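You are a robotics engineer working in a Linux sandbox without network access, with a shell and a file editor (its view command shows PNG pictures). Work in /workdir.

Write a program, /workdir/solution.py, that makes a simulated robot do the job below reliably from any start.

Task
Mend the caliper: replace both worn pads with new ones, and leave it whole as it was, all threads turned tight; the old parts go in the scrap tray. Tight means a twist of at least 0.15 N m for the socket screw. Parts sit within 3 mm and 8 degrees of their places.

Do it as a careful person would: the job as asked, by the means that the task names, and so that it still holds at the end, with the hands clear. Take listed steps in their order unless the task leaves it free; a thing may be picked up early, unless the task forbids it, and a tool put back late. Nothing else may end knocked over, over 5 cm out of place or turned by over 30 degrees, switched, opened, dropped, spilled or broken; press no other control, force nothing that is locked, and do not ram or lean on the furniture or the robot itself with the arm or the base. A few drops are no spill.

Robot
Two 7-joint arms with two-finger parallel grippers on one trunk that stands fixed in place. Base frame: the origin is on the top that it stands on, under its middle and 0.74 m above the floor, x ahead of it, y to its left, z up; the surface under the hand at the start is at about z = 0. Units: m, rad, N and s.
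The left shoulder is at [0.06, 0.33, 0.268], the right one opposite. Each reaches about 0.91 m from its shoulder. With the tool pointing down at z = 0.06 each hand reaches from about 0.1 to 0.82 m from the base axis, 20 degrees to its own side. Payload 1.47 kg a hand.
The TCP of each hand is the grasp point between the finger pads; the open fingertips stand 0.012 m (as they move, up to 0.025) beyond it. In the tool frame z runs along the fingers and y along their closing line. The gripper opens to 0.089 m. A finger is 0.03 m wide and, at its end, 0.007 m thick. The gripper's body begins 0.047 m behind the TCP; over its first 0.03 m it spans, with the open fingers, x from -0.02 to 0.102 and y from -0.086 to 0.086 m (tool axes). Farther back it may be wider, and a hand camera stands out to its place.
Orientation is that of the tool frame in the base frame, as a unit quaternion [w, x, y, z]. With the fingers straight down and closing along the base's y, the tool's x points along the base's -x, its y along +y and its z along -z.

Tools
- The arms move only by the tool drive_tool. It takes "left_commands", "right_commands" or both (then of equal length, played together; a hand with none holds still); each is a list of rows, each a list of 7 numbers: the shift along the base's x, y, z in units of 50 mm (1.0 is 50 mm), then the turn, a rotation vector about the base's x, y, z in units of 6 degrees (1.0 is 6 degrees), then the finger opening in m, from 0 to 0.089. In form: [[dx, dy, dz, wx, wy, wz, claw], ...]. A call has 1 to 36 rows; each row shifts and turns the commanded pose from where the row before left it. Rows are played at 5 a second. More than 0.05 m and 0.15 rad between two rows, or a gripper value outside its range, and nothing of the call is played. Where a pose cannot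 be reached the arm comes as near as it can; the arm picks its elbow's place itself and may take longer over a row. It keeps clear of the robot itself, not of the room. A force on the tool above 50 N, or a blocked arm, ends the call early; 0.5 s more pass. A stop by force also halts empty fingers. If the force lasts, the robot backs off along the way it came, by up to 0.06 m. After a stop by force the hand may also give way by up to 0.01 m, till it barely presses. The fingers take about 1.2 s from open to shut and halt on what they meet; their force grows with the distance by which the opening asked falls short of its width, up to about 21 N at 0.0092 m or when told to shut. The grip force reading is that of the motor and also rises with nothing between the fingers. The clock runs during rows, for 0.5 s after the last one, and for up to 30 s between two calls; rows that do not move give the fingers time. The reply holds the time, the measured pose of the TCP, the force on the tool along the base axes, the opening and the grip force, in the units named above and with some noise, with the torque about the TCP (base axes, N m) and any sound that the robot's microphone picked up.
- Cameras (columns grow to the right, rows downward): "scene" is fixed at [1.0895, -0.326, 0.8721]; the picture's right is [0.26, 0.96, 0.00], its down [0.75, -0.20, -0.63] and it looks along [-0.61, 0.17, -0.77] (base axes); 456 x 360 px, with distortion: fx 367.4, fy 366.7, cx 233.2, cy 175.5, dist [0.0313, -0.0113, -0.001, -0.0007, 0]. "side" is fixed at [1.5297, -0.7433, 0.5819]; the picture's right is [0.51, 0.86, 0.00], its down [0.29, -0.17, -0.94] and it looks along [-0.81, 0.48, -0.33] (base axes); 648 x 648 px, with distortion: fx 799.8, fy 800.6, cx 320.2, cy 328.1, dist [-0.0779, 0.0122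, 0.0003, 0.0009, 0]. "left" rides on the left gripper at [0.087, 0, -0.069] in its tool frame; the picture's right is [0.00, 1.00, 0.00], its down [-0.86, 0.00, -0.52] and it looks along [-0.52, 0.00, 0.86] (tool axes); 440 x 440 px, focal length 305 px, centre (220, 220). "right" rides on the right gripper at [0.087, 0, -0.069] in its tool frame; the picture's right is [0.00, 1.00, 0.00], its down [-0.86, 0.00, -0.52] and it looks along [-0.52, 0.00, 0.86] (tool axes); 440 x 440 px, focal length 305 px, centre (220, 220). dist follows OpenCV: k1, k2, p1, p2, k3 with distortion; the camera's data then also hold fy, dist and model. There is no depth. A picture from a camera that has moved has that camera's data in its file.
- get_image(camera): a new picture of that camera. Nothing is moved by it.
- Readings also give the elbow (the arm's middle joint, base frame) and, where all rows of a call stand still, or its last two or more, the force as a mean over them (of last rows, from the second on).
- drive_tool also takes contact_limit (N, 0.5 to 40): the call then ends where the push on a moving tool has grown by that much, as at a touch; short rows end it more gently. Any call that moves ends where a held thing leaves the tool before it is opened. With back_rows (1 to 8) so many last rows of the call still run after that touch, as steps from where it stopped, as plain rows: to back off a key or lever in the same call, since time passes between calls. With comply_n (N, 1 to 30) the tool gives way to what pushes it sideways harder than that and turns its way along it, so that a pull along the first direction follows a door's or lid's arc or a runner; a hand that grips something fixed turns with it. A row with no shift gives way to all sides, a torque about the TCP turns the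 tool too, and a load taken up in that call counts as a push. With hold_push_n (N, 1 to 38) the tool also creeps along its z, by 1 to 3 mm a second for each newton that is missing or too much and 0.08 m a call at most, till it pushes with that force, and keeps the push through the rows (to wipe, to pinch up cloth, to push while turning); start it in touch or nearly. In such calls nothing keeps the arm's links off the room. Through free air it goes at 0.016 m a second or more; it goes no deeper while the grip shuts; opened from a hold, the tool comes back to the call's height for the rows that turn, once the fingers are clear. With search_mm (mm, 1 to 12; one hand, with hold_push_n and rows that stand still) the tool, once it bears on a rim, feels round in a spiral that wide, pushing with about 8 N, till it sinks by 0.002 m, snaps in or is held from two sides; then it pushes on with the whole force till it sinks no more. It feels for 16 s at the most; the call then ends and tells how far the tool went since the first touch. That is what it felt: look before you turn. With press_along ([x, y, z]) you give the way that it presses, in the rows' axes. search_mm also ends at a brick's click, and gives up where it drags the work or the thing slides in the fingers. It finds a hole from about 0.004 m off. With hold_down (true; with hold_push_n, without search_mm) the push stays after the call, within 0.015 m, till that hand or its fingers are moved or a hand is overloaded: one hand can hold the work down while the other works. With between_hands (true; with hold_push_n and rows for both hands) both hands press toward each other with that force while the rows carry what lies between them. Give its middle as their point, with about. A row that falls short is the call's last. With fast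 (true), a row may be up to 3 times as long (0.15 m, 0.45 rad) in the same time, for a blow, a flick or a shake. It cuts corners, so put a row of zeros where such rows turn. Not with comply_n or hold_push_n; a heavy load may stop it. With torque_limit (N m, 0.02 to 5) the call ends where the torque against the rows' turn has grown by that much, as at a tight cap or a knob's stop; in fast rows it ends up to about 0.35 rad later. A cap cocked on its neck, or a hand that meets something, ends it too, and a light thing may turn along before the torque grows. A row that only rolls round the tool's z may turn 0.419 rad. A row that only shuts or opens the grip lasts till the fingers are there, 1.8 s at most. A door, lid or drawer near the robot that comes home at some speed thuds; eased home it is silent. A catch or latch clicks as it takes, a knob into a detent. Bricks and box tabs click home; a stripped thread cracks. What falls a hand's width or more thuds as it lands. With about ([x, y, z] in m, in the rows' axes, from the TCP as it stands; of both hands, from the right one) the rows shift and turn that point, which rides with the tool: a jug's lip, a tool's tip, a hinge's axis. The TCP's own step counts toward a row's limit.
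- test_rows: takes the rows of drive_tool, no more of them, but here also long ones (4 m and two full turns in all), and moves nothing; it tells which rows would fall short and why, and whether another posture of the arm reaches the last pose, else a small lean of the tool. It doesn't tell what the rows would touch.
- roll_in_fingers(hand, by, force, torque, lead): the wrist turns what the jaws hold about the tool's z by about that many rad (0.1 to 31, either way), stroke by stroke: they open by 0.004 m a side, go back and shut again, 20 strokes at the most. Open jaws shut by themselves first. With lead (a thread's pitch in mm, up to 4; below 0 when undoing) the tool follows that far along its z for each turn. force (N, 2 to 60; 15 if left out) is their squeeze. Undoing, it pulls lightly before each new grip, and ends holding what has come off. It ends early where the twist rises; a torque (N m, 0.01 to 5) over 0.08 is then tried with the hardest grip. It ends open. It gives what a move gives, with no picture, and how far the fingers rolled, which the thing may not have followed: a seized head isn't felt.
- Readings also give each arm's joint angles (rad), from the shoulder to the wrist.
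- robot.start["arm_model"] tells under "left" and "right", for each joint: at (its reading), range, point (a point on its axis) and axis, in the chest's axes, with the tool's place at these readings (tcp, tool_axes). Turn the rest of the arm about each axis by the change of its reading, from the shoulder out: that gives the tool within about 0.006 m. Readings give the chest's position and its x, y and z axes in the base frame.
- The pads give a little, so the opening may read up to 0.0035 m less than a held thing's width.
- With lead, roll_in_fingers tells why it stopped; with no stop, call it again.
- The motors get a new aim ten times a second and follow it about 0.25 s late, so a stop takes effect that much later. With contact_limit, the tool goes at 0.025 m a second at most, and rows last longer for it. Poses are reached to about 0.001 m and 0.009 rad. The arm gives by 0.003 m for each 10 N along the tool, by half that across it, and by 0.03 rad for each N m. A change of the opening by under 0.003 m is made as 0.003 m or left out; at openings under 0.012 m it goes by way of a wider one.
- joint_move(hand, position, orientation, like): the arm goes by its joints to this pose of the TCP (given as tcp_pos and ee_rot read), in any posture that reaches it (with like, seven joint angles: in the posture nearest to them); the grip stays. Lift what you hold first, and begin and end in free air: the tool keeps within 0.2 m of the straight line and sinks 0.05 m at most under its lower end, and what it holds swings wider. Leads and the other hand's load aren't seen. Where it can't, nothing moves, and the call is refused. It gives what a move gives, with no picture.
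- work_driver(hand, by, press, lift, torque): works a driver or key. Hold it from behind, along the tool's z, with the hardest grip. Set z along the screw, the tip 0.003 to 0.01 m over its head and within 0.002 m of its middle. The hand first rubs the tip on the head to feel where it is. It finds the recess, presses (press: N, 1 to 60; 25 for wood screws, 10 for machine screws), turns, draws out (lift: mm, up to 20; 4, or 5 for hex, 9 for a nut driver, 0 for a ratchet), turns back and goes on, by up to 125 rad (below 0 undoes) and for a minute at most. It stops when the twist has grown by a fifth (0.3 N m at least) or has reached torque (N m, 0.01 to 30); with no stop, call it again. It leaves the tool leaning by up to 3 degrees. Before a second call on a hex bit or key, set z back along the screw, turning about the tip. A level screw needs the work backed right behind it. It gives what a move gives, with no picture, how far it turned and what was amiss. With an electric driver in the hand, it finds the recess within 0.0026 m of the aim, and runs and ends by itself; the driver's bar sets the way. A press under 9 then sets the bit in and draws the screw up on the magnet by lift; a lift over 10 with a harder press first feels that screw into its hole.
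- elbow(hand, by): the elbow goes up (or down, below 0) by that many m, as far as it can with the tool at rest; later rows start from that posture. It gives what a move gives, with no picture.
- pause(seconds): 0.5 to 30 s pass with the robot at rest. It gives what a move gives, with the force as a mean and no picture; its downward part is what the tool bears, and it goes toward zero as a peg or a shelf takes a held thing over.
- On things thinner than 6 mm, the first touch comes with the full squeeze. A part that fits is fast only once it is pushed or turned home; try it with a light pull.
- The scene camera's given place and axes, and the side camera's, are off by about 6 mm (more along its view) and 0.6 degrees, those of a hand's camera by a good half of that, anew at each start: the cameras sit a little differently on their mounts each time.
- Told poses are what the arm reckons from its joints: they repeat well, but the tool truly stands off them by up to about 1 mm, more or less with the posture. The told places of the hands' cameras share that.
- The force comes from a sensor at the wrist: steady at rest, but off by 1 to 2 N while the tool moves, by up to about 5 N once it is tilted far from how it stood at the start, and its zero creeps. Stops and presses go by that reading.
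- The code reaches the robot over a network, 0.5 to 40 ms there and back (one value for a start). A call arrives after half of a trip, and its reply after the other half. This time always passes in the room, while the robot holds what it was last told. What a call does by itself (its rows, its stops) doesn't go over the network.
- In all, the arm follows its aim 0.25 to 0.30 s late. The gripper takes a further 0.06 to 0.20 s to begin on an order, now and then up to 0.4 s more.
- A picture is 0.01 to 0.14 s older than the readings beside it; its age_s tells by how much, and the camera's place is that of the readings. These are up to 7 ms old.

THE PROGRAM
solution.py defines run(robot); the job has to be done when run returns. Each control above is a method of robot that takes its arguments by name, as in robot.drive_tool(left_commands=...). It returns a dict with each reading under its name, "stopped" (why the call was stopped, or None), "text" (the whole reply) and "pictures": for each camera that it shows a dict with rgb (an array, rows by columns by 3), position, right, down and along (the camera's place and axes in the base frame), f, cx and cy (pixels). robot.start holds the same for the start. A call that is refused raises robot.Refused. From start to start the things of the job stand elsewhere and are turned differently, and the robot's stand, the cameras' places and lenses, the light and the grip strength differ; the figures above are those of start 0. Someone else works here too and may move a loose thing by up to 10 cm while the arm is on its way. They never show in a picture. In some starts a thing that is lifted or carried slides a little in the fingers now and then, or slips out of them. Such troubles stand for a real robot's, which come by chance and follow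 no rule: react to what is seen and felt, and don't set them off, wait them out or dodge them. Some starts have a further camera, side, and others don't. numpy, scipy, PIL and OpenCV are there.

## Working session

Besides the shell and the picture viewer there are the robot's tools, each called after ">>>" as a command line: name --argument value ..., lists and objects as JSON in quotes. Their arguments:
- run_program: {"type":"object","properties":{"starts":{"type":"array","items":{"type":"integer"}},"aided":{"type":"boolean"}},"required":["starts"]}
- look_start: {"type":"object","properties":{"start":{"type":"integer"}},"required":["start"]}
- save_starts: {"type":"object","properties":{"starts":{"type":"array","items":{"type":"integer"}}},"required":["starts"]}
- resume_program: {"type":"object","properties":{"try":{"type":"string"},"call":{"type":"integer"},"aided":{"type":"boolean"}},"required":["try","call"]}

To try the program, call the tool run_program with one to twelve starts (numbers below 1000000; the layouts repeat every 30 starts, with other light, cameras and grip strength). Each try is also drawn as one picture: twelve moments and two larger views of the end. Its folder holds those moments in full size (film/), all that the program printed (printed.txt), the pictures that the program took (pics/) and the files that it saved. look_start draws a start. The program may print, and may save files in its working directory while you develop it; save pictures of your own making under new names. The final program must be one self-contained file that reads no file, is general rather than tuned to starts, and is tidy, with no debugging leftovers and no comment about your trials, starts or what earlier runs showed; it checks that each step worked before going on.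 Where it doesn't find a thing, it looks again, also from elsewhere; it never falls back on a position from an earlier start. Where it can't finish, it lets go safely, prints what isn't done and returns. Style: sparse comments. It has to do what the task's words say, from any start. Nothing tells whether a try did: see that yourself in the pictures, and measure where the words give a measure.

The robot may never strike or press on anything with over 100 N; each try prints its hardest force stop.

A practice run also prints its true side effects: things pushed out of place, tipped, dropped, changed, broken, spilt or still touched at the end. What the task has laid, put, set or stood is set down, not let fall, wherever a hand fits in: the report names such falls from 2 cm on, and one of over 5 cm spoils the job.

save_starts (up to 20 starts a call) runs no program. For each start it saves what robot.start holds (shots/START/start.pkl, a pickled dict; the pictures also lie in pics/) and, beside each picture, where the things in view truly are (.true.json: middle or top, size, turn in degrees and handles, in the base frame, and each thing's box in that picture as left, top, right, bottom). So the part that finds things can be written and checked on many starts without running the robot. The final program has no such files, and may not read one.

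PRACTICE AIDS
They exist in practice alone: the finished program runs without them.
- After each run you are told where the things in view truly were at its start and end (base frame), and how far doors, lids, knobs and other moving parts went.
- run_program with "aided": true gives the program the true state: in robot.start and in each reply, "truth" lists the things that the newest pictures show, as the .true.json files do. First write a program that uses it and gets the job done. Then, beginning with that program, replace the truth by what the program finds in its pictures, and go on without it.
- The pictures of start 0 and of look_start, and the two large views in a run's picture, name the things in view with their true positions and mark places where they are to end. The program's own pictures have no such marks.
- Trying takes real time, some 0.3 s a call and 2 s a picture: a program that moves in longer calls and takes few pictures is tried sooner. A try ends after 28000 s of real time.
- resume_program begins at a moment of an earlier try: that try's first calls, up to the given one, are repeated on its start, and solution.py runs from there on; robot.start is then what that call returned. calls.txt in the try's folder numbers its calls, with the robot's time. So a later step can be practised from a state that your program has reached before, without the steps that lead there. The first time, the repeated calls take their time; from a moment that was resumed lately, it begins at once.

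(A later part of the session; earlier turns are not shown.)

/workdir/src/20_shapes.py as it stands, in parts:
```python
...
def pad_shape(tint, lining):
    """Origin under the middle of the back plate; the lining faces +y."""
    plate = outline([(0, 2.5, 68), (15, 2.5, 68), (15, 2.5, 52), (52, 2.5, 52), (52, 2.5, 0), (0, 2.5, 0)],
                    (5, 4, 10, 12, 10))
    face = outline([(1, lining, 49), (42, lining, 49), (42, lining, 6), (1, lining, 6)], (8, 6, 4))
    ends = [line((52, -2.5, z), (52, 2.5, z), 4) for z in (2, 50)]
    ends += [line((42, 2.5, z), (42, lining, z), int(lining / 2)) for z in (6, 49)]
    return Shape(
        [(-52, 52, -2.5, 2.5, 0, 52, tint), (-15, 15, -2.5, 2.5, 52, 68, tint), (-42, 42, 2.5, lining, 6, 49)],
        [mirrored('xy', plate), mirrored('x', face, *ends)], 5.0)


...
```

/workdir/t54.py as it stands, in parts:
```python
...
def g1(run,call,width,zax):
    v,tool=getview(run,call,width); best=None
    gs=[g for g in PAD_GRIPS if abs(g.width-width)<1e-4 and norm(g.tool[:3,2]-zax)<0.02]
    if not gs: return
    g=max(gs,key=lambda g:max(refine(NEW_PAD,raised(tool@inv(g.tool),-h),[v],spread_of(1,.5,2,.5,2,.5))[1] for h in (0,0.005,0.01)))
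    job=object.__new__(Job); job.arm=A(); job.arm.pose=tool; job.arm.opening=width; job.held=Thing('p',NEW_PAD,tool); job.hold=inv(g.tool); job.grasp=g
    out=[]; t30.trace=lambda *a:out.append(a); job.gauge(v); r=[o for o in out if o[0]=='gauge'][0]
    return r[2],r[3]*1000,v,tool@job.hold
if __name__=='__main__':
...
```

View /workdir/v/a.png

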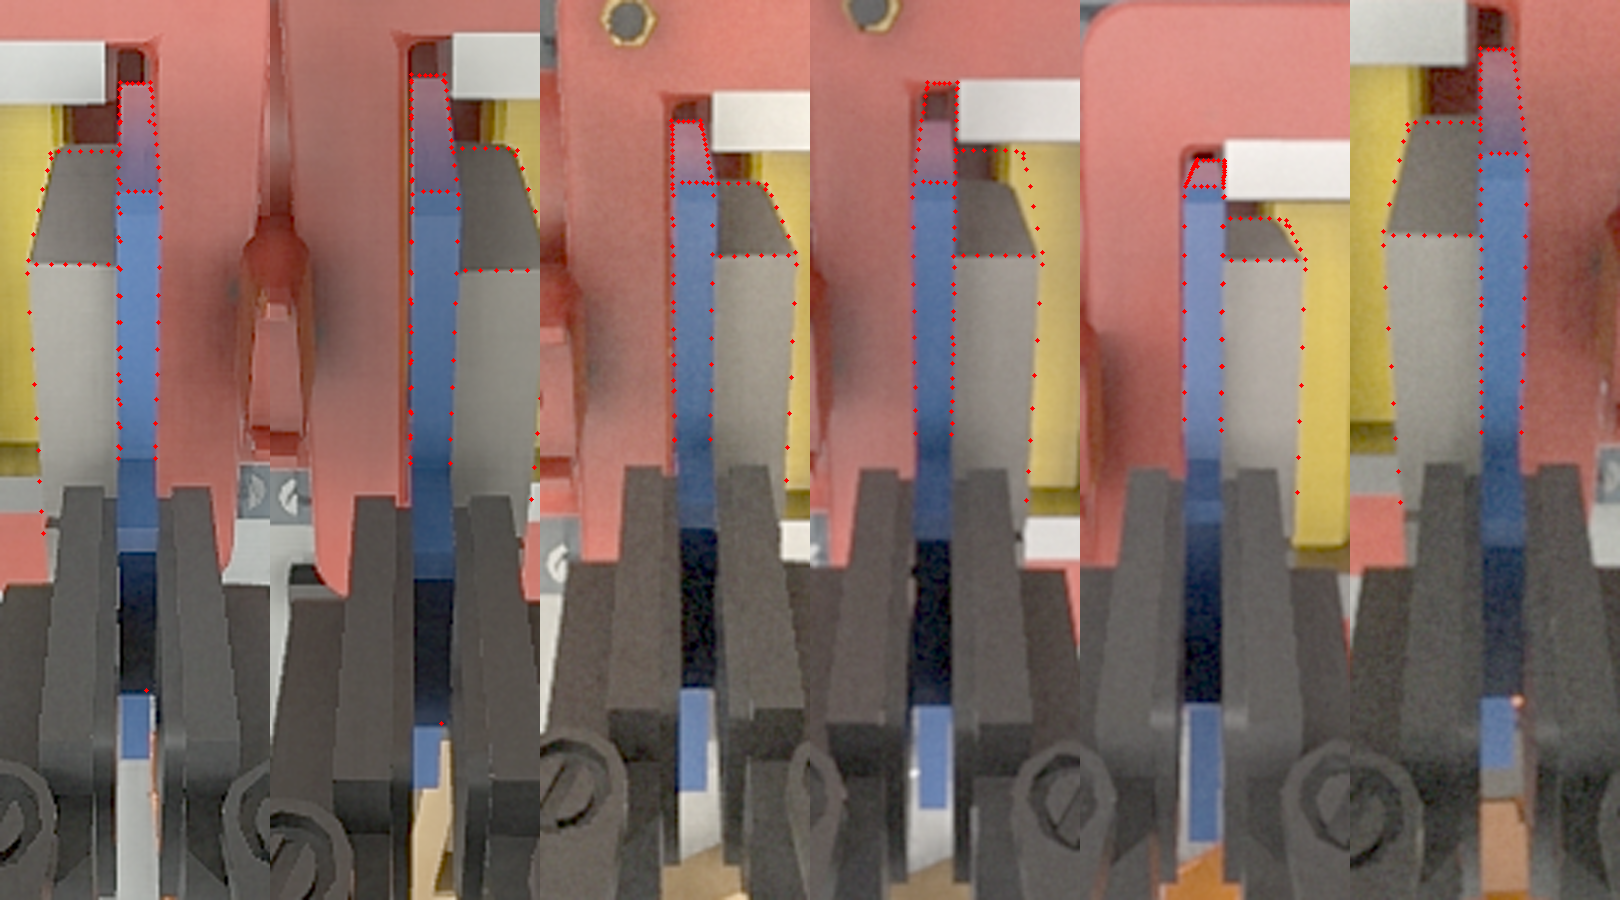

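```bash
cd /workdir && sed -i 's/(42, lining, 6), (1, lining, 6)/(42, lining, 5), (1, lining, 5)/; s/for z in (6, 49)/for z in (5, 49)/; s/2.5, lining, 6, 49)/2.5, lining, 5, 49)/' src/20_shapes.py && sed -i 's/return r\[2\],r\[3\]\*1000,v,tool@job.hold/g1.wide=[(o[1],round(float(o[2]),2),round(float(o[3]),2)) for o in out if o[0]=="gauge wide"]; return r[2],r[3]*1000,v,tool@job.hold/; s/,low)$/,low,g1.wide)/; s/print(c,\x27%.2f\x27%r\[0\],r\[1\])/print(c,"%.2f"%r[0],r[1],g1.wide)/' t54.py && python3 t54.py | cut -c1-220
```

```text
061_start188 [250 0.005 0.78 [ 0.   0.7 -0.7 14.7  1.1 -3.2] | was 0.7467 [-0.8 0.7 -0.5 15. 8.7 -4.2] -0.0012 []
061_start188 [271 0.005 0.73 [ 0.9  0.2  0.1 -0.3 -1.   2.8] | was 0.7821 [-0. 0.3 -1.5 5.4 0. 4.7] -0.0032 []
061_start194 [378 0.005 0.86 [ 1.1  0.1  1.3  2.1 -3.7 -1.7] | was 0.85 [ 0.7 -0.2 -0.5 0.2 -9.6 1.4] -0.0003 []
065_start209 [544 0.005 0.79 [ 0.   0.2  0.6 -2.8  9.4  3.7] | was 0.8101 [ 1.2 0.2 0.5 -4.2 -13.6 2.8] -0.0011 []
070_start218 [250 0.005 0.81 [-3.3  0.6 -3.4 17.4 93.5 -2.3] | was 0.7808 [-1.4 0.8 0.1 16. 17.7 -3. ] -0.0013 [(3, 0.61, 0.81)]
070_start218 [269 0.005 0.85 [  0.9  -1.1  -0.9 -13.   -5.6  -9.1] | was 0.8052 [ 2.5 -0.4 -3.7 -2.3 -0.9 5.2] 0.0399 []
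075_start254 [474 0.005 0.82 [ 1.5  0.4 -9.7  4.5 22.   3.2] | was 0.8043 [ -1.9 0.4 -10.7 8.3 58.5 4.2] 0.0371 [(0, 0.68, 0.82)]
075_start284 [537 0.005 0.79 [ 2.9  0.5 -3.4  7.1 10.4  6.1] | was 0.8025 [ 2.9 0.4 -3.5 7.8 6. 5.1] 0.0402 [(0, 0.64, 0.79)]
076_start246 [263 0.005 0.77 [ 0.2 -0.2 -1.4 -4.7  2.  -6.5] | was 0.8765 [ 2.6 -0.3 -0.1 -8.1 -42.8 -10.6] 0.0428 []
076_start248 [250 0.005 0.88 [ 1.1 -0.   1.6 -0.2 -0.9 -0.3] | was 0.8356 [ 0.7 0.2 1.1 0.8 -7. -2.7] -0.0012 []
076_start248 [271 0.005 0.82 [ 0.3 -0.   0.4 -3.   0.9  5.1] | was 0.8182 [-0. -0.5 -0.1 -4.8 1.3 4.5] -0.001 []
076_start254 [481 0.005 0.81 [ 1.7  0.7 -3.3  7.5 12.9  6.8] | was 0.7529 [ 0.7 0.5 -2.4 7.8 -9.7 4.8] -0.003 [(2, 0.72, 0.81)]
263 0.77 [ 0.2 -0.2 -1.4 -4.7  2.  -6.5] []
270 0.87 [  0.2  -0.8  -2.9 -11.9  11.2  -9.7] [(0, 0.78, 0.87)]
279 0.86 [-0.4  0.4 -1.3  4.9 10.5 -1.9] []
284 0.80 [-1.2 -0.4 -1.  -7.2 23.  -6.3] []
289 0.80 [-1.6 -0.4 -1.2 -6.8 31.  -8.3] []
295 0.87 [-1.8  0.4 -0.7  3.7 32.2 -1.6] []
302 0.84 [-2.3 -0.5 -0.9 -8.3 40.8 -7.9] []
309 0.88 [-2.4  0.6 -0.7  7.5 43.6 -1.6] []
314 0.87 [ -5.2  -0.8  -1.3 -12.3 100.3 -10.1] [(0, 0.72, 0.87)]
320 0.85 [ -5.8  -0.7  -1.4 -11.7 112.1  -9.2] [(0, 0.7, 0.85)]
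329 0.79 [ -6.7   0.5  -0.7   4.8 124.3  -1. ] [(0, 0.67, 0.75), (1, 0.75, 0.79)]
343 0.79 [ -9.5  -0.8  -1.4 -12.7 184.2  -9.7] [(0, 0.59, 0.71), (4, 0.71, 0.79)]
414 0.66 [-10.2   0.3  -3.4   4.7 211.2  -1.5] [(0, 0.5, 0.58), (12, 0.58, 0.66)]
528 0.86 [  3.1  -0.7  -3.1  -8.8   7.8 -12.4] [(0, 0.68, 0.86)]
```

```bash
cd /workdir && ls && wc -l src/* && cat src/10_head.py src/20_shapes.py
```

```text
P0.pkl
base0.py
base1.py
build.py
dev.py
devtail.py
e1.py
e10.py
e11.py
e12.py
e13.py
e14.py
e2.py
e3.py
e4.py
e5.py
e6.py
e7.py
e8.py
e9.py
e_tmp.py
ed.py
final_v1.py
final_v2.py
g1.py
g2.py
g3.py
g4.py
g5.py
g6.py
geo.py
lg.sh
lib.py
m1.txt
m2.txt
mc.py
mc_1.pkl
mc_2.pkl
mc_gen.py
mcs.sh
mk.sh
mock.py
mont.py
o1.txt
o2.txt
off.py
p1.py
p10.py
p11.py
p12.py
p13.py
p14.py
p15.py
p16.py
p17.py
p18.py
p19.py
p2.py
p20.py
p21.py
p22.py
p23.py
p24.py
p25.py
p26.py
p27.py
p28.py
p29.py
p3.py
p30.py
p31.py
p32.py
p33.py
p34.py
p35.py
p36.py
p37.py
p38.py
p39.py
p4.py
p40.py
p41.py
p42.py
p43.py
p44.py
p5.py
p6.py
p7.py
p8.py
p9.py
pic.py
pics
rg.sh
runs
shots
solution.py
src
src_v1
src_v10
src_v11
src_v12
src_v13
src_v2
src_v3
src_v4
src_v5
src_v6
src_v7
src_v8
src_v9
st.py
start0
summ.py
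t1.py
t10.py
t11.py
t12.py
t13.py
t14.py
t15.py
t16.py
t17.py
t18.py
t19.py
t2.py
t20.py
t21.py
t22.py
t23.py
t24.py
t25.py
t26.py
t3.py
t30.py
t31.py
t32.py
t33.py
t34.py
t35.py
t36.py
t37.py
t38.py
t39.py
t4.py
t40.py
t41.py
t42.py
t43.py
t44.py
t45.py
t46.py
t47.py
t48.py
t49.py
t5.py
t50.py
t51.py
t52.py
t53.py
t54.py
t55.py
t56.py
t57.py
t6.py
t7.py
t8.py
t9.py
th.sh
v
x1.py
   118 src/10_head.py
   173 src/20_shapes.py
   244 src/30_vision.py
   194 src/40_arm.py
   311 src/50_bench.py
   299 src/60_handling.py
   299 src/65_keeping.py
   238 src/70_screws.py
   154 src/80_job.py
  2030 total
"""Replaces both brake pads of a caliper: screws, bar, springs and pads out, then all back in."""
import copy
import itertools
from collections import namedtuple
from contextlib import suppress
from functools import cache, cached_property, partial

import cv2
import numpy as np
from scipy.optimize import least_squares
from scipy.spatial.transform import Rotation

X, Y, Z = np.eye(3)
MM = 0.001
rad = np.radians
norm = np.linalg.norm


# ---------------------------------------------------------------- poses

def turn(vector):
    return cv2.Rodrigues(np.asarray(vector, float))[0]


def turn_of(R):
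    return cv2.Rodrigues(np.ascontiguousarray(R[:3, :3]))[0].ravel()


def pose(p=(0, 0, 0), R=None):
    T = np.eye(4)
    T[:3, 3] = p
    if R is not None:
        T[:3, :3] = R
    return T


def spin(vector):
    return pose(R=turn(vector))


def flat(x, y, yaw, z=0.0):
    return pose((x, y, z), turn(Z * yaw))


def inv(T):
    return pose(-T[:3, :3].T @ T[:3, 3], T[:3, :3].T)


def at(T, points):
    return np.asarray(points, float) @ T[:3, :3].T + T[:3, 3]


def yaw_of(T):
    return np.arctan2(T[1, 0], T[0, 0])


def wrap(angle):
    return (angle + np.pi) % (2 * np.pi) - np.pi


def nudged(T, twist):
    """T shifted by twist[:3] and turned by twist[3:] about its own origin, in the outer axes."""
    return pose(T[:3, 3] + twist[:3], turn(twist[3:]) @ T[:3, :3])


def gap_between(A, B):
    return np.r_[B[:3, 3] - A[:3, 3], turn_of(B[:3, :3] @ A[:3, :3].T)]


def raised(T, height):
    return pose(Z * height) @ T


def upright(T):
    return T[2, 2] > np.cos(rad(12))


DOWN = np.diag([-1.0, 1.0, -1.0, 1.0])
CORNERS = np.array(list(itertools.product((-1, 1), repeat=3)))


def box(x0, x1, y0, y1, z0, z1):
    """A box from its bounds in mm, as (pose of its middle, half sizes)."""
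    lo, hi = np.array([x0, y0, z0]) * MM, np.array([x1, y1, z1]) * MM
    return pose((lo + hi) / 2), np.abs(hi - lo) / 2


def placed(T, boxes):
    return [(T @ B, half) for B, half in boxes]


def grown(boxes, margin):
    return [(B, half + margin) for B, half in boxes]


def in_boxes(boxes, points):
    """The points in each box's own frame (box, axis, point), and the boxes' half sizes."""
    frames, halves = (np.array(column) for column in zip(*boxes))
    back = frames[:, :3, :3].transpose(0, 2, 1)
    return back @ np.transpose(points) - back @ frames[:, :3, 3:], halves[..., None]


def clearance(balls, boxes):
    """The least gap between any of the balls (x, y, z, radius) and any of the boxes."""
    points, halves = in_boxes(boxes, balls[:, :3])
    d = np.abs(points) - halves
    return (norm(np.maximum(d, 0), axis=1) + np.minimum(d.max(1), 0) - balls[:, 3]).min()


def hidden(eye, points, boxes):
    """Which points lie behind one of the boxes, seen from eye."""
    local, halves = in_boxes(boxes, np.vstack([eye, points]))
    eye, rays = local[..., :1], local[..., 1:] - local[..., :1] + 1e-12
    halves = np.maximum(halves - 0.6 * MM, 0.1 * MM)
    a, b = (-halves - eye) / rays, (halves - eye) / rays
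    near, far = np.minimum(a, b).max(1), np.maximum(a, b).min(1)
    return ((near < far) & (near < 1) & (far > 0)).any(0)


# ---------------------------------------------------------------- shapes (mm)

def line(a, b, count, aside=0.0):
    """Points on a straight edge, each with the edge's direction and how far aside it shows, from wherever it is seen."""
    a, b = np.array(a, float), np.array(b, float)
    along = (b - a) / norm(b - a)
    return np.c_[np.linspace(a + 1.2 * along, b - 1.2 * along, count), np.tile(np.r_[along, aside], (count, 1))]


def rod(bottom, top, radius, count):
    return np.vstack([line((0, 0, bottom), (0, 0, top), count, aside) for aside in (-radius, radius)])


def outline(corners, counts):
    return np.vstack([line(a, b, n) for a, b, n in zip(corners, corners[1:], counts) if n])


def frame(x, y, z, nx, ny):
    return outline([(-x, -y, z), (x, -y, z), (x, y, z), (-x, y, z), (-x, -y, z)], (nx, ny, nx, ny))


def ring(x, y, z, radius, count=16):
    c, s = np.cos(np.arange(count) * 2 * np.pi / count), np.sin(np.arange(count) * 2 * np.pi / count)
    return np.c_[x + radius * c, y + radius * s, z + 0 * c, -s, c, 0 * c, 0 * c]


def mirrored(axes, *edges):
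    edges = np.vstack(edges)
    for axis in axes:
        edges = np.vstack([edges, edges * (1 - 2 * (np.arange(7) % 3 == 'xy'.index(axis)))])
    return edges


def twinned(axes, *blocks):
    blocks = list(blocks)
    for k in (2 * 'xy'.index(axis) for axis in axes):
        blocks += [b[:k] + (-b[k + 1], -b[k]) + b[k + 2:] for b in blocks if b[k] != -b[k + 1]]
    return blocks


# bounds of hue (degrees), saturation and brightness against the bench's
TINTS = {
    'red': ((-8, 10), (0.42, 2), (0.15, 9)),
    'orange': ((13, 26), (0.55, 2), (0.5, 9)),
    'yellow': ((38, 56), (0.45, 2), (0.6, 9)),
    'wood': ((25, 37), (0.3, 0.65), (0.3, 9)),
    'brown': ((11, 25), (0.42, 0.75), (0.15, 1.05)),
    'blue': ((212, 240), (0.35, 2), (0.12, 9)),
    'slate': ((195, 235), (0.08, 0.4), (0.15, 0.8)),
    'black': ((-99, 399), (-1, 0.3), (-1, 0.62)),
    'white': ((-99, 399), (-1, 0.14), (1.1, 9)),
}
TINT = {name: k for k, name in enumerate(TINTS)}


class Shape:
    """Boxes for clearance and hiding, sharp edges for fitting and coloured dots for searching."""

    def __init__(self, blocks, edges, pitch=8.0):
        self.boxes = [box(*b[:6]) for b in blocks]
        self.edges = np.vstack(edges) * [MM, MM, MM, 1, 1, 1, MM]
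        self.corners = np.vstack([at(B, CORNERS * half) for B, half in self.boxes])
        self.middle = (self.corners.min(0) + self.corners.max(0)) / 2
        dots = [np.zeros((0, 4))]
        for b in (b for b in blocks if len(b) > 6):
            lo, hi = np.array(b[0:6:2], float), np.array(b[1:6:2], float)
            counts = np.maximum(np.round((hi - lo) / pitch), 1).astype(int)
            grid = [l + (h - l) * (np.arange(n) + 0.5) / n for l, h, n in zip(lo, hi, counts)]
            for axis, bound in itertools.product(range(3), (lo, hi)):
                face = grid[:axis] + [[bound[axis]]] + grid[axis + 1:]
                dots.append(list(itertools.product(*face, [TINT[b[6]]])))
        dots = np.vstack(dots)
        self.dots, self.tints = dots[:, :3] * MM, dots[:, 3].astype(int)

    def joined(self, other, T):
        """This shape with another one standing at T in it."""
        both = copy.copy(self)
        both.boxes = self.boxes + placed(T, other.boxes)
        moved = np.c_[at(T, other.edges[:, :3]), other.edges[:, 3:6] @ T[:3, :3].T, other.edges[:, 6]]
        both.edges = np.vstack([self.edges, moved])
        both.dots, both.tints = np.vstack([self.dots, at(T, other.dots)]), np.r_[self.tints, other.tints]
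        return both

    def resting(self, T):
        """The pose, turned like T, in which it touches the bench with its middle over the origin."""
        T = pose(R=T[:3, :3]) @ pose(-self.middle)
        return raised(T, -at(T, self.corners)[:, 2].min())

    def lying(self, angle):
        """The resting pose in which it is tipped by that many degrees about its longer level axis."""
        return self.resting(spin((X, Y)[np.ptp(self.corners[:, :2], axis=0).argmax()] * rad(angle)))


def pad_shape(tint, lining):
    """Origin under the middle of the back plate; the lining faces +y."""
    plate = outline([(0, 2.5, 68), (15, 2.5, 68), (15, 2.5, 52), (52, 2.5, 52), (52, 2.5, 0), (0, 2.5, 0)],
                    (5, 4, 10, 12, 10))
    face = outline([(1, lining, 49), (42, lining, 49), (42, lining, 5), (1, lining, 5)], (8, 6, 4))
    ends = [line((52, -2.5, z), (52, 2.5, z), 4) for z in (2, 50)]
    ends += [line((42, 2.5, z), (42, lining, z), int(lining / 2)) for z in (5, 49)]
    return Shape(
        [(-52, 52, -2.5, 2.5, 0, 52, tint), (-15, 15, -2.5, 2.5, 52, 68, tint), (-42, 42, 2.5, lining, 5, 49)],
        [mirrored('xy', plate), mirrored('x', face, *ends)], 5.0)


# x runs along the pads and y along the bar; the origin is on the bench
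CALIPER = Shape(
    twinned('xy', (-127, 127, -80, 80, 0, 6, 'slate'), (-96, 96, -58, 58, 6, 36, 'slate'),
            (-81, 81, 30, 49, 30, 84.5, 'red'), (55, 81, -30, 30, 30, 84.5, 'red'),
            (20, 52, 49, 68, 42, 74, 'red'), (-17, 17, 45, 76, 45, 108.8, 'red'),
            (14, 17, 45, 76, 108.8, 114.6), (-17, 17, 73, 76, 108.8, 114.6),
            (43.2, 54.6, -20.3, 20.3, 40, 85.3), (-43, 43, -9, 9, 30, 72), (66, 76, 33, 43, 84, 100)),
    [mirrored('x', outline([(43.2, -20.3, 85.3), (54.6, -20.3, 85.3), (54.6, 20.3, 85.3), (43.2, 20.3, 85.3),
                            (43.2, -20.3, 85.3)], (5, 14, 5, 14)), line((81.7, -36, 84.1), (81.7, 36, 84.1), 16)),
     mirrored('xy', line((20, 49.5, 84.1), (68, 49.5, 84.1), 10), line((17, 46, 114.6), (17, 74, 114.6), 10)),
     mirrored('y', line((-50, 29.7, 85.1), (50, 29.7, 85.1), 20), line((-13, 76, 114.6), (13, 76, 114.6), 10),
              ring(0, 58, 108.8, 4.7))], 14.0)
BAR = Shape(
    twinned('y', (-12, 12, -71, 71, 0, 11.3, 'black'), (-12, 12, -32, 32, 11.3, 19.5, 'black'),
            (-12, 12, 32, 37, 11.3, 15.4)),
    [mirrored('xy', outline([(0, 32.1, 19.5), (12, 32.1, 19.5), (12, 0, 19.5)], (4, 10)),
              outline([(0, 42, 11.3), (12, 42, 11.3), (12, 71, 11.3), (0, 71, 11.3)], (4, 8, 4)),
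              outline([(12, 0, 0), (12, 71, 0), (0, 71, 0)], (12, 4)))])
SCREW = Shape(
    [(-4.6, 4.6, -4.6, 4.6, 0, 8), (-1, 1, -6.4, 6.4, 0, 8), (-2.8, 2.8, -2.8, 2.8, -20, 0)],
    [ring(0, 0, 8, 6.4, 20), ring(0, 0, 0, 6.4, 12), rod(0, 8, 6.4, 3), rod(-20, 0, 3.9, 8)])
SPRING = Shape(
    twinned('x', (-17.6, 17.6, -5.2, 5.2, 0, 18), (17.6, 40, -6.6, 6.6, -0.4, 1.2)),
    [frame(17.6, 5.25, 18, 10, 4), mirrored('y', line((-17, 5.25, 0), (17, 5.25, 0), 6)),
     mirrored('xy', outline([(17.6, 5.25, 18), (17.6, 5.25, 1.2), (17.6, 6.6, 1.2), (40.1, 6.6, 1.2), (40.1, 0, 1.2)],
                            (5, 0, 7, 3)))])
WORN_PAD, NEW_PAD = pad_shape('brown', 7.5), pad_shape('blue', 13.8)
# origin at the tip; the handle lies along x
KEY = Shape(
    [(-34.5, 34.5, -5, 5, 79, 90), (-31, 31, -8.8, 8.8, 79, 90, 'yellow'), (-31, 31, -5, 5, 75, 95, 'yellow'),
     (-2.6, 2.6, -2.6, 2.6, 0, 75)],
    [frame(31.3, 5.05, 95, 18, 6), rod(1, 60, 3.25, 14),
     mirrored('y', line((-31, 9, 90.4), (31, 9, 90.4), 16), line((-31, 9, 78.7), (31, 9, 78.7), 10),
              line((-31, 5, 74.6), (31, 5, 74.6), 10), line((-2.3, 1.95, 0), (2.3, 1.95, 0), 12)),
     mirrored('x', line((35, -5, 90.4), (35, 5, 90.4), 6), line((35, -5, 78.7), (35, 5, 78.7), 6),
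              line((1.95, -2.3, 0), (1.95, 2.3, 0), 12))], 6.0)
HOLDER = Shape(
    [(-65.8, 65.8, -24.9, 24.9, 0, 35.8, 'wood')],
    [frame(65.9, 25, 35.8, 20, 10), frame(65.9, 25, 0, 12, 6),
     ring(-35, 0, 35.8, 5.1, 12), ring(11.4, 0, 35.8, 5.4, 12), ring(47.2, 0, 35.8, 5.4, 12)], 12.0)
RACK = Shape(
    twinned('xy', (-66, 66, 34.7, 48, 0, 25.8, 'wood'), (-66, 66, -14.7, 14.7, 0, 25.8, 'wood'),
            (54.3, 66, 14.7, 34.7, 0, 25.8, 'wood'), (-66, 66, -48, 48, 0, 5.8)),
    [frame(66.1, 48.1, 25.8, 20, 16), frame(66.1, 48.1, 0, 12, 10),
     mirrored('y', frame(54.3, 10, 25.8, 14, 5) + [0, 24.7, 0, 0, 0, 0, 0])], 12.0)
TRAY = Shape(
    twinned('xy', (-85, 85, -85, 85, 0, 4, 'orange'), (-85, 85, 80, 85, 4, 30, 'orange'),
            (80, 85, -80, 80, 4, 30, 'orange')),
    [frame(85, 85, 30, 20, 20), frame(85, 85, 0, 12, 12)], 22.0)
BOARD = Shape(
    [(-210, 210, 0, 4, 0, 302), (-190, -115, 0, 0, 158, 178, 'red'), (-75, 25, 0, 0, 25, 52, 'red'),
     (72, 88, 0, 0, 25, 95, 'red'), (165, 180, 0, 0, 25, 95, 'red'), (30, 200, 0, 0, 275, 295, 'white'),
     (-200, 200, 0, 0, 132, 148, 'white'), (42, 66, 0, 0, 10, 120, 'white'), (186, 206, 0, 0, 10, 120, 'white')],
    [outline([(-210, 0, 0), (210, 0, 0), (210, 0, 302), (-210, 0, 302), (-210, 0, 0)], (30, 24, 30, 24))], 14.0)
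LEAFLET = Shape([(-210, 210, -92, 96, 0, 2), (-3, 3, -20, 80, 0, 120)],
                [line((-210, -92, 0), (210, -92, 0), 2)]).joined(
    BOARD, pose((0, -0.096, 0.003), turn(X * -0.524)))

BAR_SEAT = pose((0, 0, 0.109))
SCREWS_IN_BAR = [pose((0, s * 0.058, 0.011)) for s in (-1, 1)]
SCREW_SEATS = [raised(BAR_SEAT @ T, 0.0075) for T in SCREWS_IN_BAR]
LOOSE_HEADS = [box(*b) for b in twinned('y', (-8, 8, 50, 66, 11, 30))]
SPRING_SEATS = [pose((0, s * 0.0241, 0.09)) for s in (-1, 1)]
PAD_SEATS = [flat(0, -0.0243, 0, 0.038), flat(0, 0.0243, np.pi, 0.038)]
NEW_PAD_SEATS = [T @ pose(Y * -0.4 * MM) for T in PAD_SEATS]
PADS_IN_RACK = [pose((0, s * 0.0247 - 0.00625, 0.0058), turn(X * -0.075)) for s in (-1, 1)]
KEY_IN_HOLDER = flat(-0.035, 0, np.pi / 2, 0.006)
```

```bash
cd /workdir && cat src/65_keeping.py
```

```text
# ---------------------------------------------------------------- parts that have gone astray

# pairs of faces to pinch: their middle (mm), the axis across them, their distance (mm) and a cost
PAD_FACES = [((0, 0, 61), 0, 30, 0.2), ((0, 0, 61), 1, 5, 0.5), ((0, 0, 34), 2, 68, 0),
             ((-33, 0, 26), 2, 52, 0.5), ((33, 0, 26), 2, 52, 0.5)]
FACES = {
    NEW_PAD: PAD_FACES + [((0, 9, 40), 0, 84, 0)],
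    WORN_PAD: PAD_FACES,
    KEY: [((0, 0, 85), 0, 70, 0), ((0, 0, 85), 1, 18, 0), ((-22, 0, 85), 2, 20, 0.5), ((22, 0, 85), 2, 20, 0.5),
          ((0, 0, 55), 0, 6, 2), ((0, 0, 20), 0, 6, 3), ((0, 0, 20), 1, 6, 3)],
    SPRING: [((0, 0, 11), 0, 35, 0), ((0, -3, 16), 0, 35, 0.5), ((0, 3, 16), 0, 35, 0.5), ((0, 0, 12), 1, 10.5, 0.3),
             ((0, 0, 0.4), 0, 80, 0.3), ((0, 0, 9), 2, 18, 1), ((-32, 0, 0.4), 1, 13, 2), ((32, 0, 0.4), 1, 13, 2)],
    BAR: [((0, y, 10), 0, 24, abs(y) / 40) for y in (0, -25, 25)] + [((0, 0, 10), 2, 19.5, 0.3)],
    SCREW: [((0, 0, 4), 0, 13, 0), ((0, 0, 4), 1, 13, 0), ((0, 0, -15), 0, 8, 3), ((0, 0, -15), 1, 8, 3)],
}
# the ways to lie, in degrees from upright, and the angles to let go at on the way back to upright, the best first
RESTS = {NEW_PAD: (-15, -90, 90), WORN_PAD: (-90, 90), KEY: (86, 180), SPRING: (0, 90, 180), BAR: (0, 90, 180),
         SCREW: (83, 180)}
STOPS = {NEW_PAD: (-90, -50, -18, 90), WORN_PAD: (-90, 90), KEY: (86, -86, 60, -60),
         SPRING: (18, -18, 90, -90, 115, -115), BAR: (35, -35, 122, -122), SCREW: (83, -83, 120, -120)}


def tumbled(shape, middle, angles, step):
    """Poses of a shape with its middle at a point, tipped by each of the angles and facing every way."""
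    return [T @ pose(R=shape.lying(angle)[:3, :3]) @ pose(-shape.middle)
            for T in yawed(pose(middle), np.arange(0, 360, step)) for angle in angles]


def leaning(poses, span, step):
    return [nudged(T, np.r_[0, 0, 0, lean]) for lean in grid(X, Y, span, step) for T in poses]


def propped(T):
    """Poses of the key with its handle about where T has it and its shaft pointing every way."""
    x, y, z = at(T, Z * 0.085)
    return [flat(x, y, yaw_of(T), z) @ spin(Y * pitch) @ spin(X * roll) @ pose(Z * -0.085)
            for pitch in rad(np.arange(-63, 64, 7)) for roll in rad(np.arange(0, 360, 7.5))]


class Keeper(Handler):
    """Finds parts that were dropped or knocked, and gives each part a safe place."""

    def free_places(self, part, angle=0, wide=False):
        """Clear places, each with a cost, for a part tipped by angle or, with None, as it is.

        They lie among the things or, if wide, also between them and the robot, so surely on the bench."""
        centre, cell = self.things['caliper'].pose[:3, 3] * [1, 1, 0], 0.005

        def cells(points):
            return np.clip((points - centre)[..., :2] / cell + 150, 0, 299).astype(np.int32)

        prints = [cells(at(B, CORNERS * half)) for B, half in self.boxes(part)]
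        bench = cv2.convexHull(np.vstack(prints + [cells(arm.shoulder) for arm in self.arms if wide]))
        free = cv2.dilate(cv2.fillConvexPoly(np.zeros((300, 300), np.uint8), bench, 1), np.ones((7, 7)))
        for corners in prints + [cells(at(B, CORNERS * half)) for B, half in TRUNK + ARM_BASES]:
            cv2.fillConvexPoly(free, cv2.convexHull(corners), 0)
        gaps = cv2.distanceTransform(free, cv2.DIST_L2, 5) * cell
        spots, places = centre + grid(X, Y, 0.4, 0.02), []
        rest = part.shape.resting(part.pose if angle is None else flat(0, 0, yaw_of(part.pose)) @ part.shape.lying(angle))
        for swing in rad(np.arange(-180, 180, 30)):
            T = flat(0, 0, swing) @ rest
            under = cells(spots[:, None] + at(T, part.shape.edges[::4, :3]))
            gap = gaps[under[..., 1], under[..., 0]].min(1)
            costs = norm(spots - centre, axis=1) + 12 * np.maximum(0.05 - gap, 0) + 0.05 * abs(swing)
            places += [(costs[k], pose(spots[k]) @ T) for k in np.argsort(costs)[:25] if gap[k] > 0.015]
        return places

    def tray_places(self, tilts):
        """Ways to rest a pad on its lower edge in the tray, tilted so far that it lies down gently."""
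        tray = self.things['tray']
        others = [at(t.pose, t.shape.middle) for t in self.things.values() if t.base is tray]
        places = []
        for quarter, face, tilt, back in itertools.product(range(4), (0, 1), tilts, (-0.068, -0.034, 0)):
            foot = tray.pose @ flat(0, 0, quarter * np.pi / 2, 0.004) @ pose((0, back, 0))
            middle = at(foot, Y * 0.034)
            stacked = any(norm((middle - other)[:2]) < 0.062 for other in others)
            T = foot @ pose(Z * (0.003 + 0.003 * (1 - face) + 0.01 * stacked)) @ spin(X * -rad(tilt))
            cost = max(56 - tilt, 0) / 40 + 0.5 * stacked + 0.4 * (back == -0.034)
            places.append((cost, T @ flat(0, 0, face * np.pi)))
        return places

    def pad_seats(self, pad, base, seats):
        """Those of the seats in base that hold no other pad."""
        pads = [t for t in self.things.values() if t.shape in (NEW_PAD, WORN_PAD) and t is not pad and t.base is base]
        return [seat for seat in seats if all(norm((base.pose @ seat - t.pose)[:3, 3]) > 0.025 for t in pads)]

    def homes(self, part):
        """Where a part may wait: places (cost, pose) by the thing that takes it there, or None for the bench."""
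        caliper, tray, holder, rack = (self.things[name] for name in ('caliper', 'tray', 'holder', 'rack'))
        if part.shape is WORN_PAD:
            return {tray: self.tray_places((90, 75, 56, 40, 20))}
        if part.shape is KEY:
            angles = np.arange(0, 360, 30)
            costs = 1.5 * (angles % 180 > 0) + np.abs(np.sin(rad(angles)))
            return {holder: list(zip(costs, yawed(holder.pose @ KEY_IN_HOLDER, angles)))}
        if part.shape is SCREW:
            return {caliper: [(0, T) for T in yawed(caliper.pose @ part.seats[0][1], np.arange(0, 360, 30))]}
        if part.shape is NEW_PAD:
            slots = PADS_IN_RACK + [spin(Z * np.pi) @ T for T in PADS_IN_RACK]
            return {base: [(0, base.pose @ T) for T in self.pad_seats(part, base, seats)]
                    for base, seats in ((caliper, NEW_PAD_SEATS), (rack, slots))}
        return {None: self.free_places(part)[::4]}

    def stops(self, part):
        """Places to lay a part down another way round, best where the hand can then lean in from its top end."""
        places = []
        for k, angle in enumerate(STOPS[part.shape] + (None,)):
            for cost, T in self.free_places(part, angle, True)[::7]:
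                top, heading = at(T, np.array(FACES[part.shape][0][0]) * MM), np.arctan2(T[1, 2], T[0, 2])
                tool = flat(*top[:2], heading, 0.03) @ DOWN @ spin(Y * rad(58)) @ pose(Z * -0.02)
                if part is self.held or norm(gap_between(part.pose, T) / spread_of(100, 100, 50, 55, 55, 55)) > 1:
                    cramped = self.reaches(tool, GRIPS[part.shape][0]) is None
                    places.append((cost + 6 + 3 * k + 2 * cramped, T))
        return places + [(cost + 2, raised(T, 0.012)) for cost, T in places]

    def set_down(self, base, places):
        """Sets the held part down at the best of the places that its grip allows. True if there was one."""
        entry = 0.054 if base and base.shape is CALIPER else 0.037 if base else 0.02
        to_base = inv(base.pose) if base else np.eye(4)
        for _ in range(4):
            hold, shunned = self.hold, len(self.shunned)
            place = self.plan(self.held, places, [self.grasp._replace(tool=inv(hold))])[1]
            if place is None:
                break
            try:
                self.put(base, to_base @ place, entry, 0.008 if base else 0.014)
                return True
            except Trouble as trouble:
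                trace('set_down', trouble)
                if not self.held:
                    raise
                self.rise(0.2, 0.01)
            if self.hold is hold and len(self.shunned) == shunned:
                break
        return False

    def bring_home(self, part):
        """Sets the held part down where it may wait. If the grip does not allow that, it goes on the bench anyhow."""
        if not any(self.set_down(*home) for home in self.homes(part).items()):
            if not self.set_down(None, self.stops(part)):
                raise Trouble(f'there is no room to set the {part.name} down')
            part.lost = True

    def pinches(self, part):
        """Grips for a part however it lies: on each pair of its faces, as deep as the fingers get there."""
        found, obstacles = [], self.obstacles()
        for point, axis, width, cost in FACES[part.shape]:
            point, width = np.array(point) * MM, width * MM
            claw = min(width + 0.009, OPEN)
            for way, lean, aside in itertools.product((1, -1), rad((0, -15, 15, -30, 30, -42, 42, -54, 54, -64, 64)),
                                                      (0, -7, 7, -11, 11, -13.5, 13.5)):
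                y = way * part.pose[:3, axis]
                if abs(y[2]) > 0.75:
                    break
                x = np.cross(y, -Z) / norm(np.cross(y, -Z))
                tips = pose(at(part.pose, point), np.c_[x, y, np.cross(x, y)]) @ spin(Y * lean) @ pose(X * aside * MM)
                depths = (depth for depth in (8, 5, 3, 1.5, 0) if clearance(
                    balls_at(tips @ pose(Z * (depth * MM - tip_at(claw))), hand_balls(claw)), obstacles) > 0.4 * MM)
                for depth in itertools.islice(depths, 2):
                    tool = inv(part.pose) @ tips @ pose(Z * (depth * MM - tip_at(width)))
                    effort = cost + 0.15 * (8 - depth) + 0.003 * aside ** 2 + 0.3 * abs(lean)
                    found.append(Grip(tool, point, width, claw, effort))
        return found

    def ground(self, points):
        """How high the known things reach over each point."""
        boxes = self.boxes(self.things['leaflet'])
        local, halves = in_boxes(boxes, points)
        tops = np.array([B[2, 3] + np.abs(B[2, :3]) @ half for B, half in boxes])
        return ((np.abs(local[:, :2]) < halves[:, :2]).all(1) * tops[:, None]).max(0)

    def spot(self, part, centre, span, views):
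        """The best fit of a part in one of its seats or lying near centre: its merit, edge share, pose and base."""
        shape, others = part.shape, self.boxes()
        props = others + placed(self.things['bar'].pose, LOOSE_HEADS) * (shape is not BAR)
        twins = [t for t in self.things.values() if t.shape is shape and not t.lost]
        single = [view.without(grown([b for t in twins for b in placed(t.pose, shape.boxes)], MM)) for view in views]
        bare = [view.without(grown(others, 2 * MM)) for view in views]
        shifts = grid(X, Y, span, 0.006)
        shifts[:, 2] = self.ground(centre + shifts)
        starts, fits = [], [(0, 0, part.pose, None)]

        def note(T, share, level, base=None):
            for twin in twins:
                apart = np.abs(at(inv(twin.pose) @ T, shape.middle) - shape.middle)
                if (apart < 0.6 * np.ptp(shape.edges[:, :3], axis=0)).all():
                    twin.pose = T if share > 0.7 else twin.pose
                    return
            points = np.c_[at(T, shape.edges[:, :3]), np.zeros(len(shape.edges))]
            if base or clearance(points, others + [BENCH]) > -0.003 and (level or clearance(points, props) < 0.006):
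                score = scan(shape, [T], np.zeros((1, 3)), views if share > 0.7 and not base else single, others, MM)[0]
                fits.append((score + share + 0.05 * bool(base) - 0.2 * (not level), share, T, base))

        for base, seat in part.seats:
            poses = [base.pose @ seat]
            if norm((poses[0][:3, 3] - centre)[:2]) < span + 0.05:
                if shape is KEY:
                    poses = leaning(yawed(poses[0], np.arange(-90, 90, 4)), 0.04, 0.04)
                _, T = scan(shape, poses, grid(X, Y, MM, MM), views, others)
                note(*refine(shape, T, views, spread_of(1.5, 1.5, 0.7, 2, 0.7, 1.5), others), True, base)
        for angle, on_bench in itertools.product(RESTS[shape], (True, False)):
            some = shifts[(shifts[:, 2] == 0) == on_bench]
            if len(some):
                poses = [T @ shape.lying(angle) for T in yawed(pose(centre), np.arange(0, 360, 12))]
                starts.append(scan(shape, poses, some, bare if on_bench else single, blur=4 * MM))
                _, T = search(shape, starts[-1][1:], single, 0.006, others)
                note(*refine(shape, T, views, STANDING, others), on_bench)
        if max(fit[0] for fit in fits) < 1.25:
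            poses = tumbled(shape, at(max(starts, key=lambda start: start[0])[1], shape.middle), range(0, 360, 24), 15)
            cube = np.vstack([grid(X, Y, 0.024, 0.006) + Z * z * MM for z in (-18, -9, 0, 9)])
            starts += [scan(shape, poses, cube, some, blur=4 * MM) for some in [single, views][:1 + bool(twins)]]
            for top, angle in itertools.product([at(t.pose, shape.middle) + Z * 0.01 for t in twins], RESTS[shape]):
                if norm((top - centre)[:2]) < span:
                    starts.append(scan(shape, tumbled(shape, top, [angle], 6), grid(X, Y, 0.051, 0.003), views, blur=1.5 * MM))
        if norm((part.pose[:3, 3] - centre)[:2]) < 0.1:
            leans = leaning(yawed(part.pose, np.arange(0, 180, 15) if shape is KEY else (0, -15, 15)), 0.4, 0.2)
            falls = np.outer(np.arange(-0.03, part.pose[2, 3] + 0.003, 0.003), -Z)
            starts += [scan(shape, poses, falls, single, others, 4 * MM) for poses in ([part.pose], leans)]
        for _, start in starts:
            note(*climb(shape, start, views, others), False)
        merit, _, T, _ = max(fits, key=lambda fit: fit[0])
        if shape is KEY and 0.45 < merit < 1.25:
            cube = np.vstack([grid(X, Y, 0.006, 0.003) + Z * z * MM for z in range(-21, 22, 7)])
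            note(*climb(shape, scan(shape, propped(T), cube, views, others, 2.5 * MM)[1], views, others), False)
        trace('spot', part.name, [(round(float(f[0]), 2), round(float(f[1]), 2)) for f in fits])
        return max(fits, key=lambda fit: fit[0])

    def survey(self, point, distance):
        """Views of a point from three sides. Notes where a falling part has knocked the loose things round it."""
        views = []
        for _ in range(3):
            views += itertools.islice(filter(None, (self.look(point, distance + more, views) for more in (0, 0.05, 0.1))), 1)
        for thing in self.things.values():
            if thing.base or thing.lost or thing.shape in (CALIPER, LEAFLET) or norm(thing.pose[:3, 3] - point) > 0.17:
                continue
            shape, others = thing.shape, self.boxes(thing)
            _, share = refine(shape, thing.pose, views, IN_PLACE, others)
            if share < 0.5:
                _, T = search(shape, yawed(thing.pose, np.arange(-64, 65, 8)), views, 0.1, others)
                T, better = refine(shape, T, views, STANDING, others)
                trace('survey', thing.name, share, better, gap_between(thing.pose, T))
                if better > max(share + 0.15, 0.5):
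                    self.shift(thing, T)
        return views

    def hunt(self, part):
        """Looks for a lost part from several sides, first where it was last and then all round."""
        last, best = at(part.pose, part.shape.middle) * [1, 1, 0], (0.9, 0, None, None)
        self.arm.grip(OPEN)
        for shift in sorted(grid(X, Y, 0.18, 0.18), key=norm):
            merit, _, T, _ = self.spot(part, last + shift, 0.15, self.survey(last + shift + Z * 0.03, 0.32))
            if merit > 0.75:
                middle = at(T, part.shape.middle)
                fit = self.spot(part, middle * [1, 1, 0], 0.084, self.survey(middle, 0.22))
                best = max(best, fit, key=lambda fit: fit[0])
                trace('hunt', part.name, fit[0], fit[1], fit[3] and fit[3].name, at(fit[2], part.shape.middle), np.round(fit[2][:3, :3].T, 2).tolist())
            if best[0] > 1.25 or best[1] > 0.78:
                break
        if best[2] is None:
            raise Trouble(f'the {part.name} is lost')
        part.pose, part.base, part.lost = best[2], best[3], False
        tray = self.things['tray']
        if part.shape is WORN_PAD and np.abs(at(inv(tray.pose) @ part.pose, part.shape.middle)).max() < 0.07:
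            part.base = tray

    def in_order(self, part):
        """Whether a thing is in a seat, or stands where the fingers can take it as usual."""
        if part.base or part.shape not in GRIPS:
            return True
        base, seat = part.seats[0]
        places = [(0, T) for T in yawed(base.pose @ seat, (0, 180))]
        return part.shape in (BAR, SPRING) and upright(part.pose) and self.plan(part, places, GRIPS[part.shape])[0]

    def restore(self, part):
        """Finds a part if it is lost and, grip by grip, stands it up where it may wait."""
        for _ in range(7):
            if part.lost:
                self.hunt(part)
            if part is not self.held:
                if self.in_order(part):
                    return
                self.take(part, lambda: sum(self.homes(part).values(), self.stops(part)), self.pinches(part))
                self.gauge(self.arm.view())
            self.bring_home(part)
        raise Trouble(f'the {part.name} could not be stood up again')

    def recover(self):
        """Sets down what the hand holds and puts all parts in order."""
        self.rise(np.clip(self.arm.aim[2, 3] + 0.08, 0.2, 0.31), 0.01)
        for part in sorted(self.things.values(), key=lambda part: part is not self.held):
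            if part not in self.strays:
                self.restore(part)

    def leave_strays(self):
        """Gives up on worn pads that are out of the caliper but can't be got into the tray. True if there are any."""
        pads = {t for t in self.things.values() if t.shape is WORN_PAD and not t.base} - self.strays - {self.held}
        self.strays |= pads
        return bool(pads)
```

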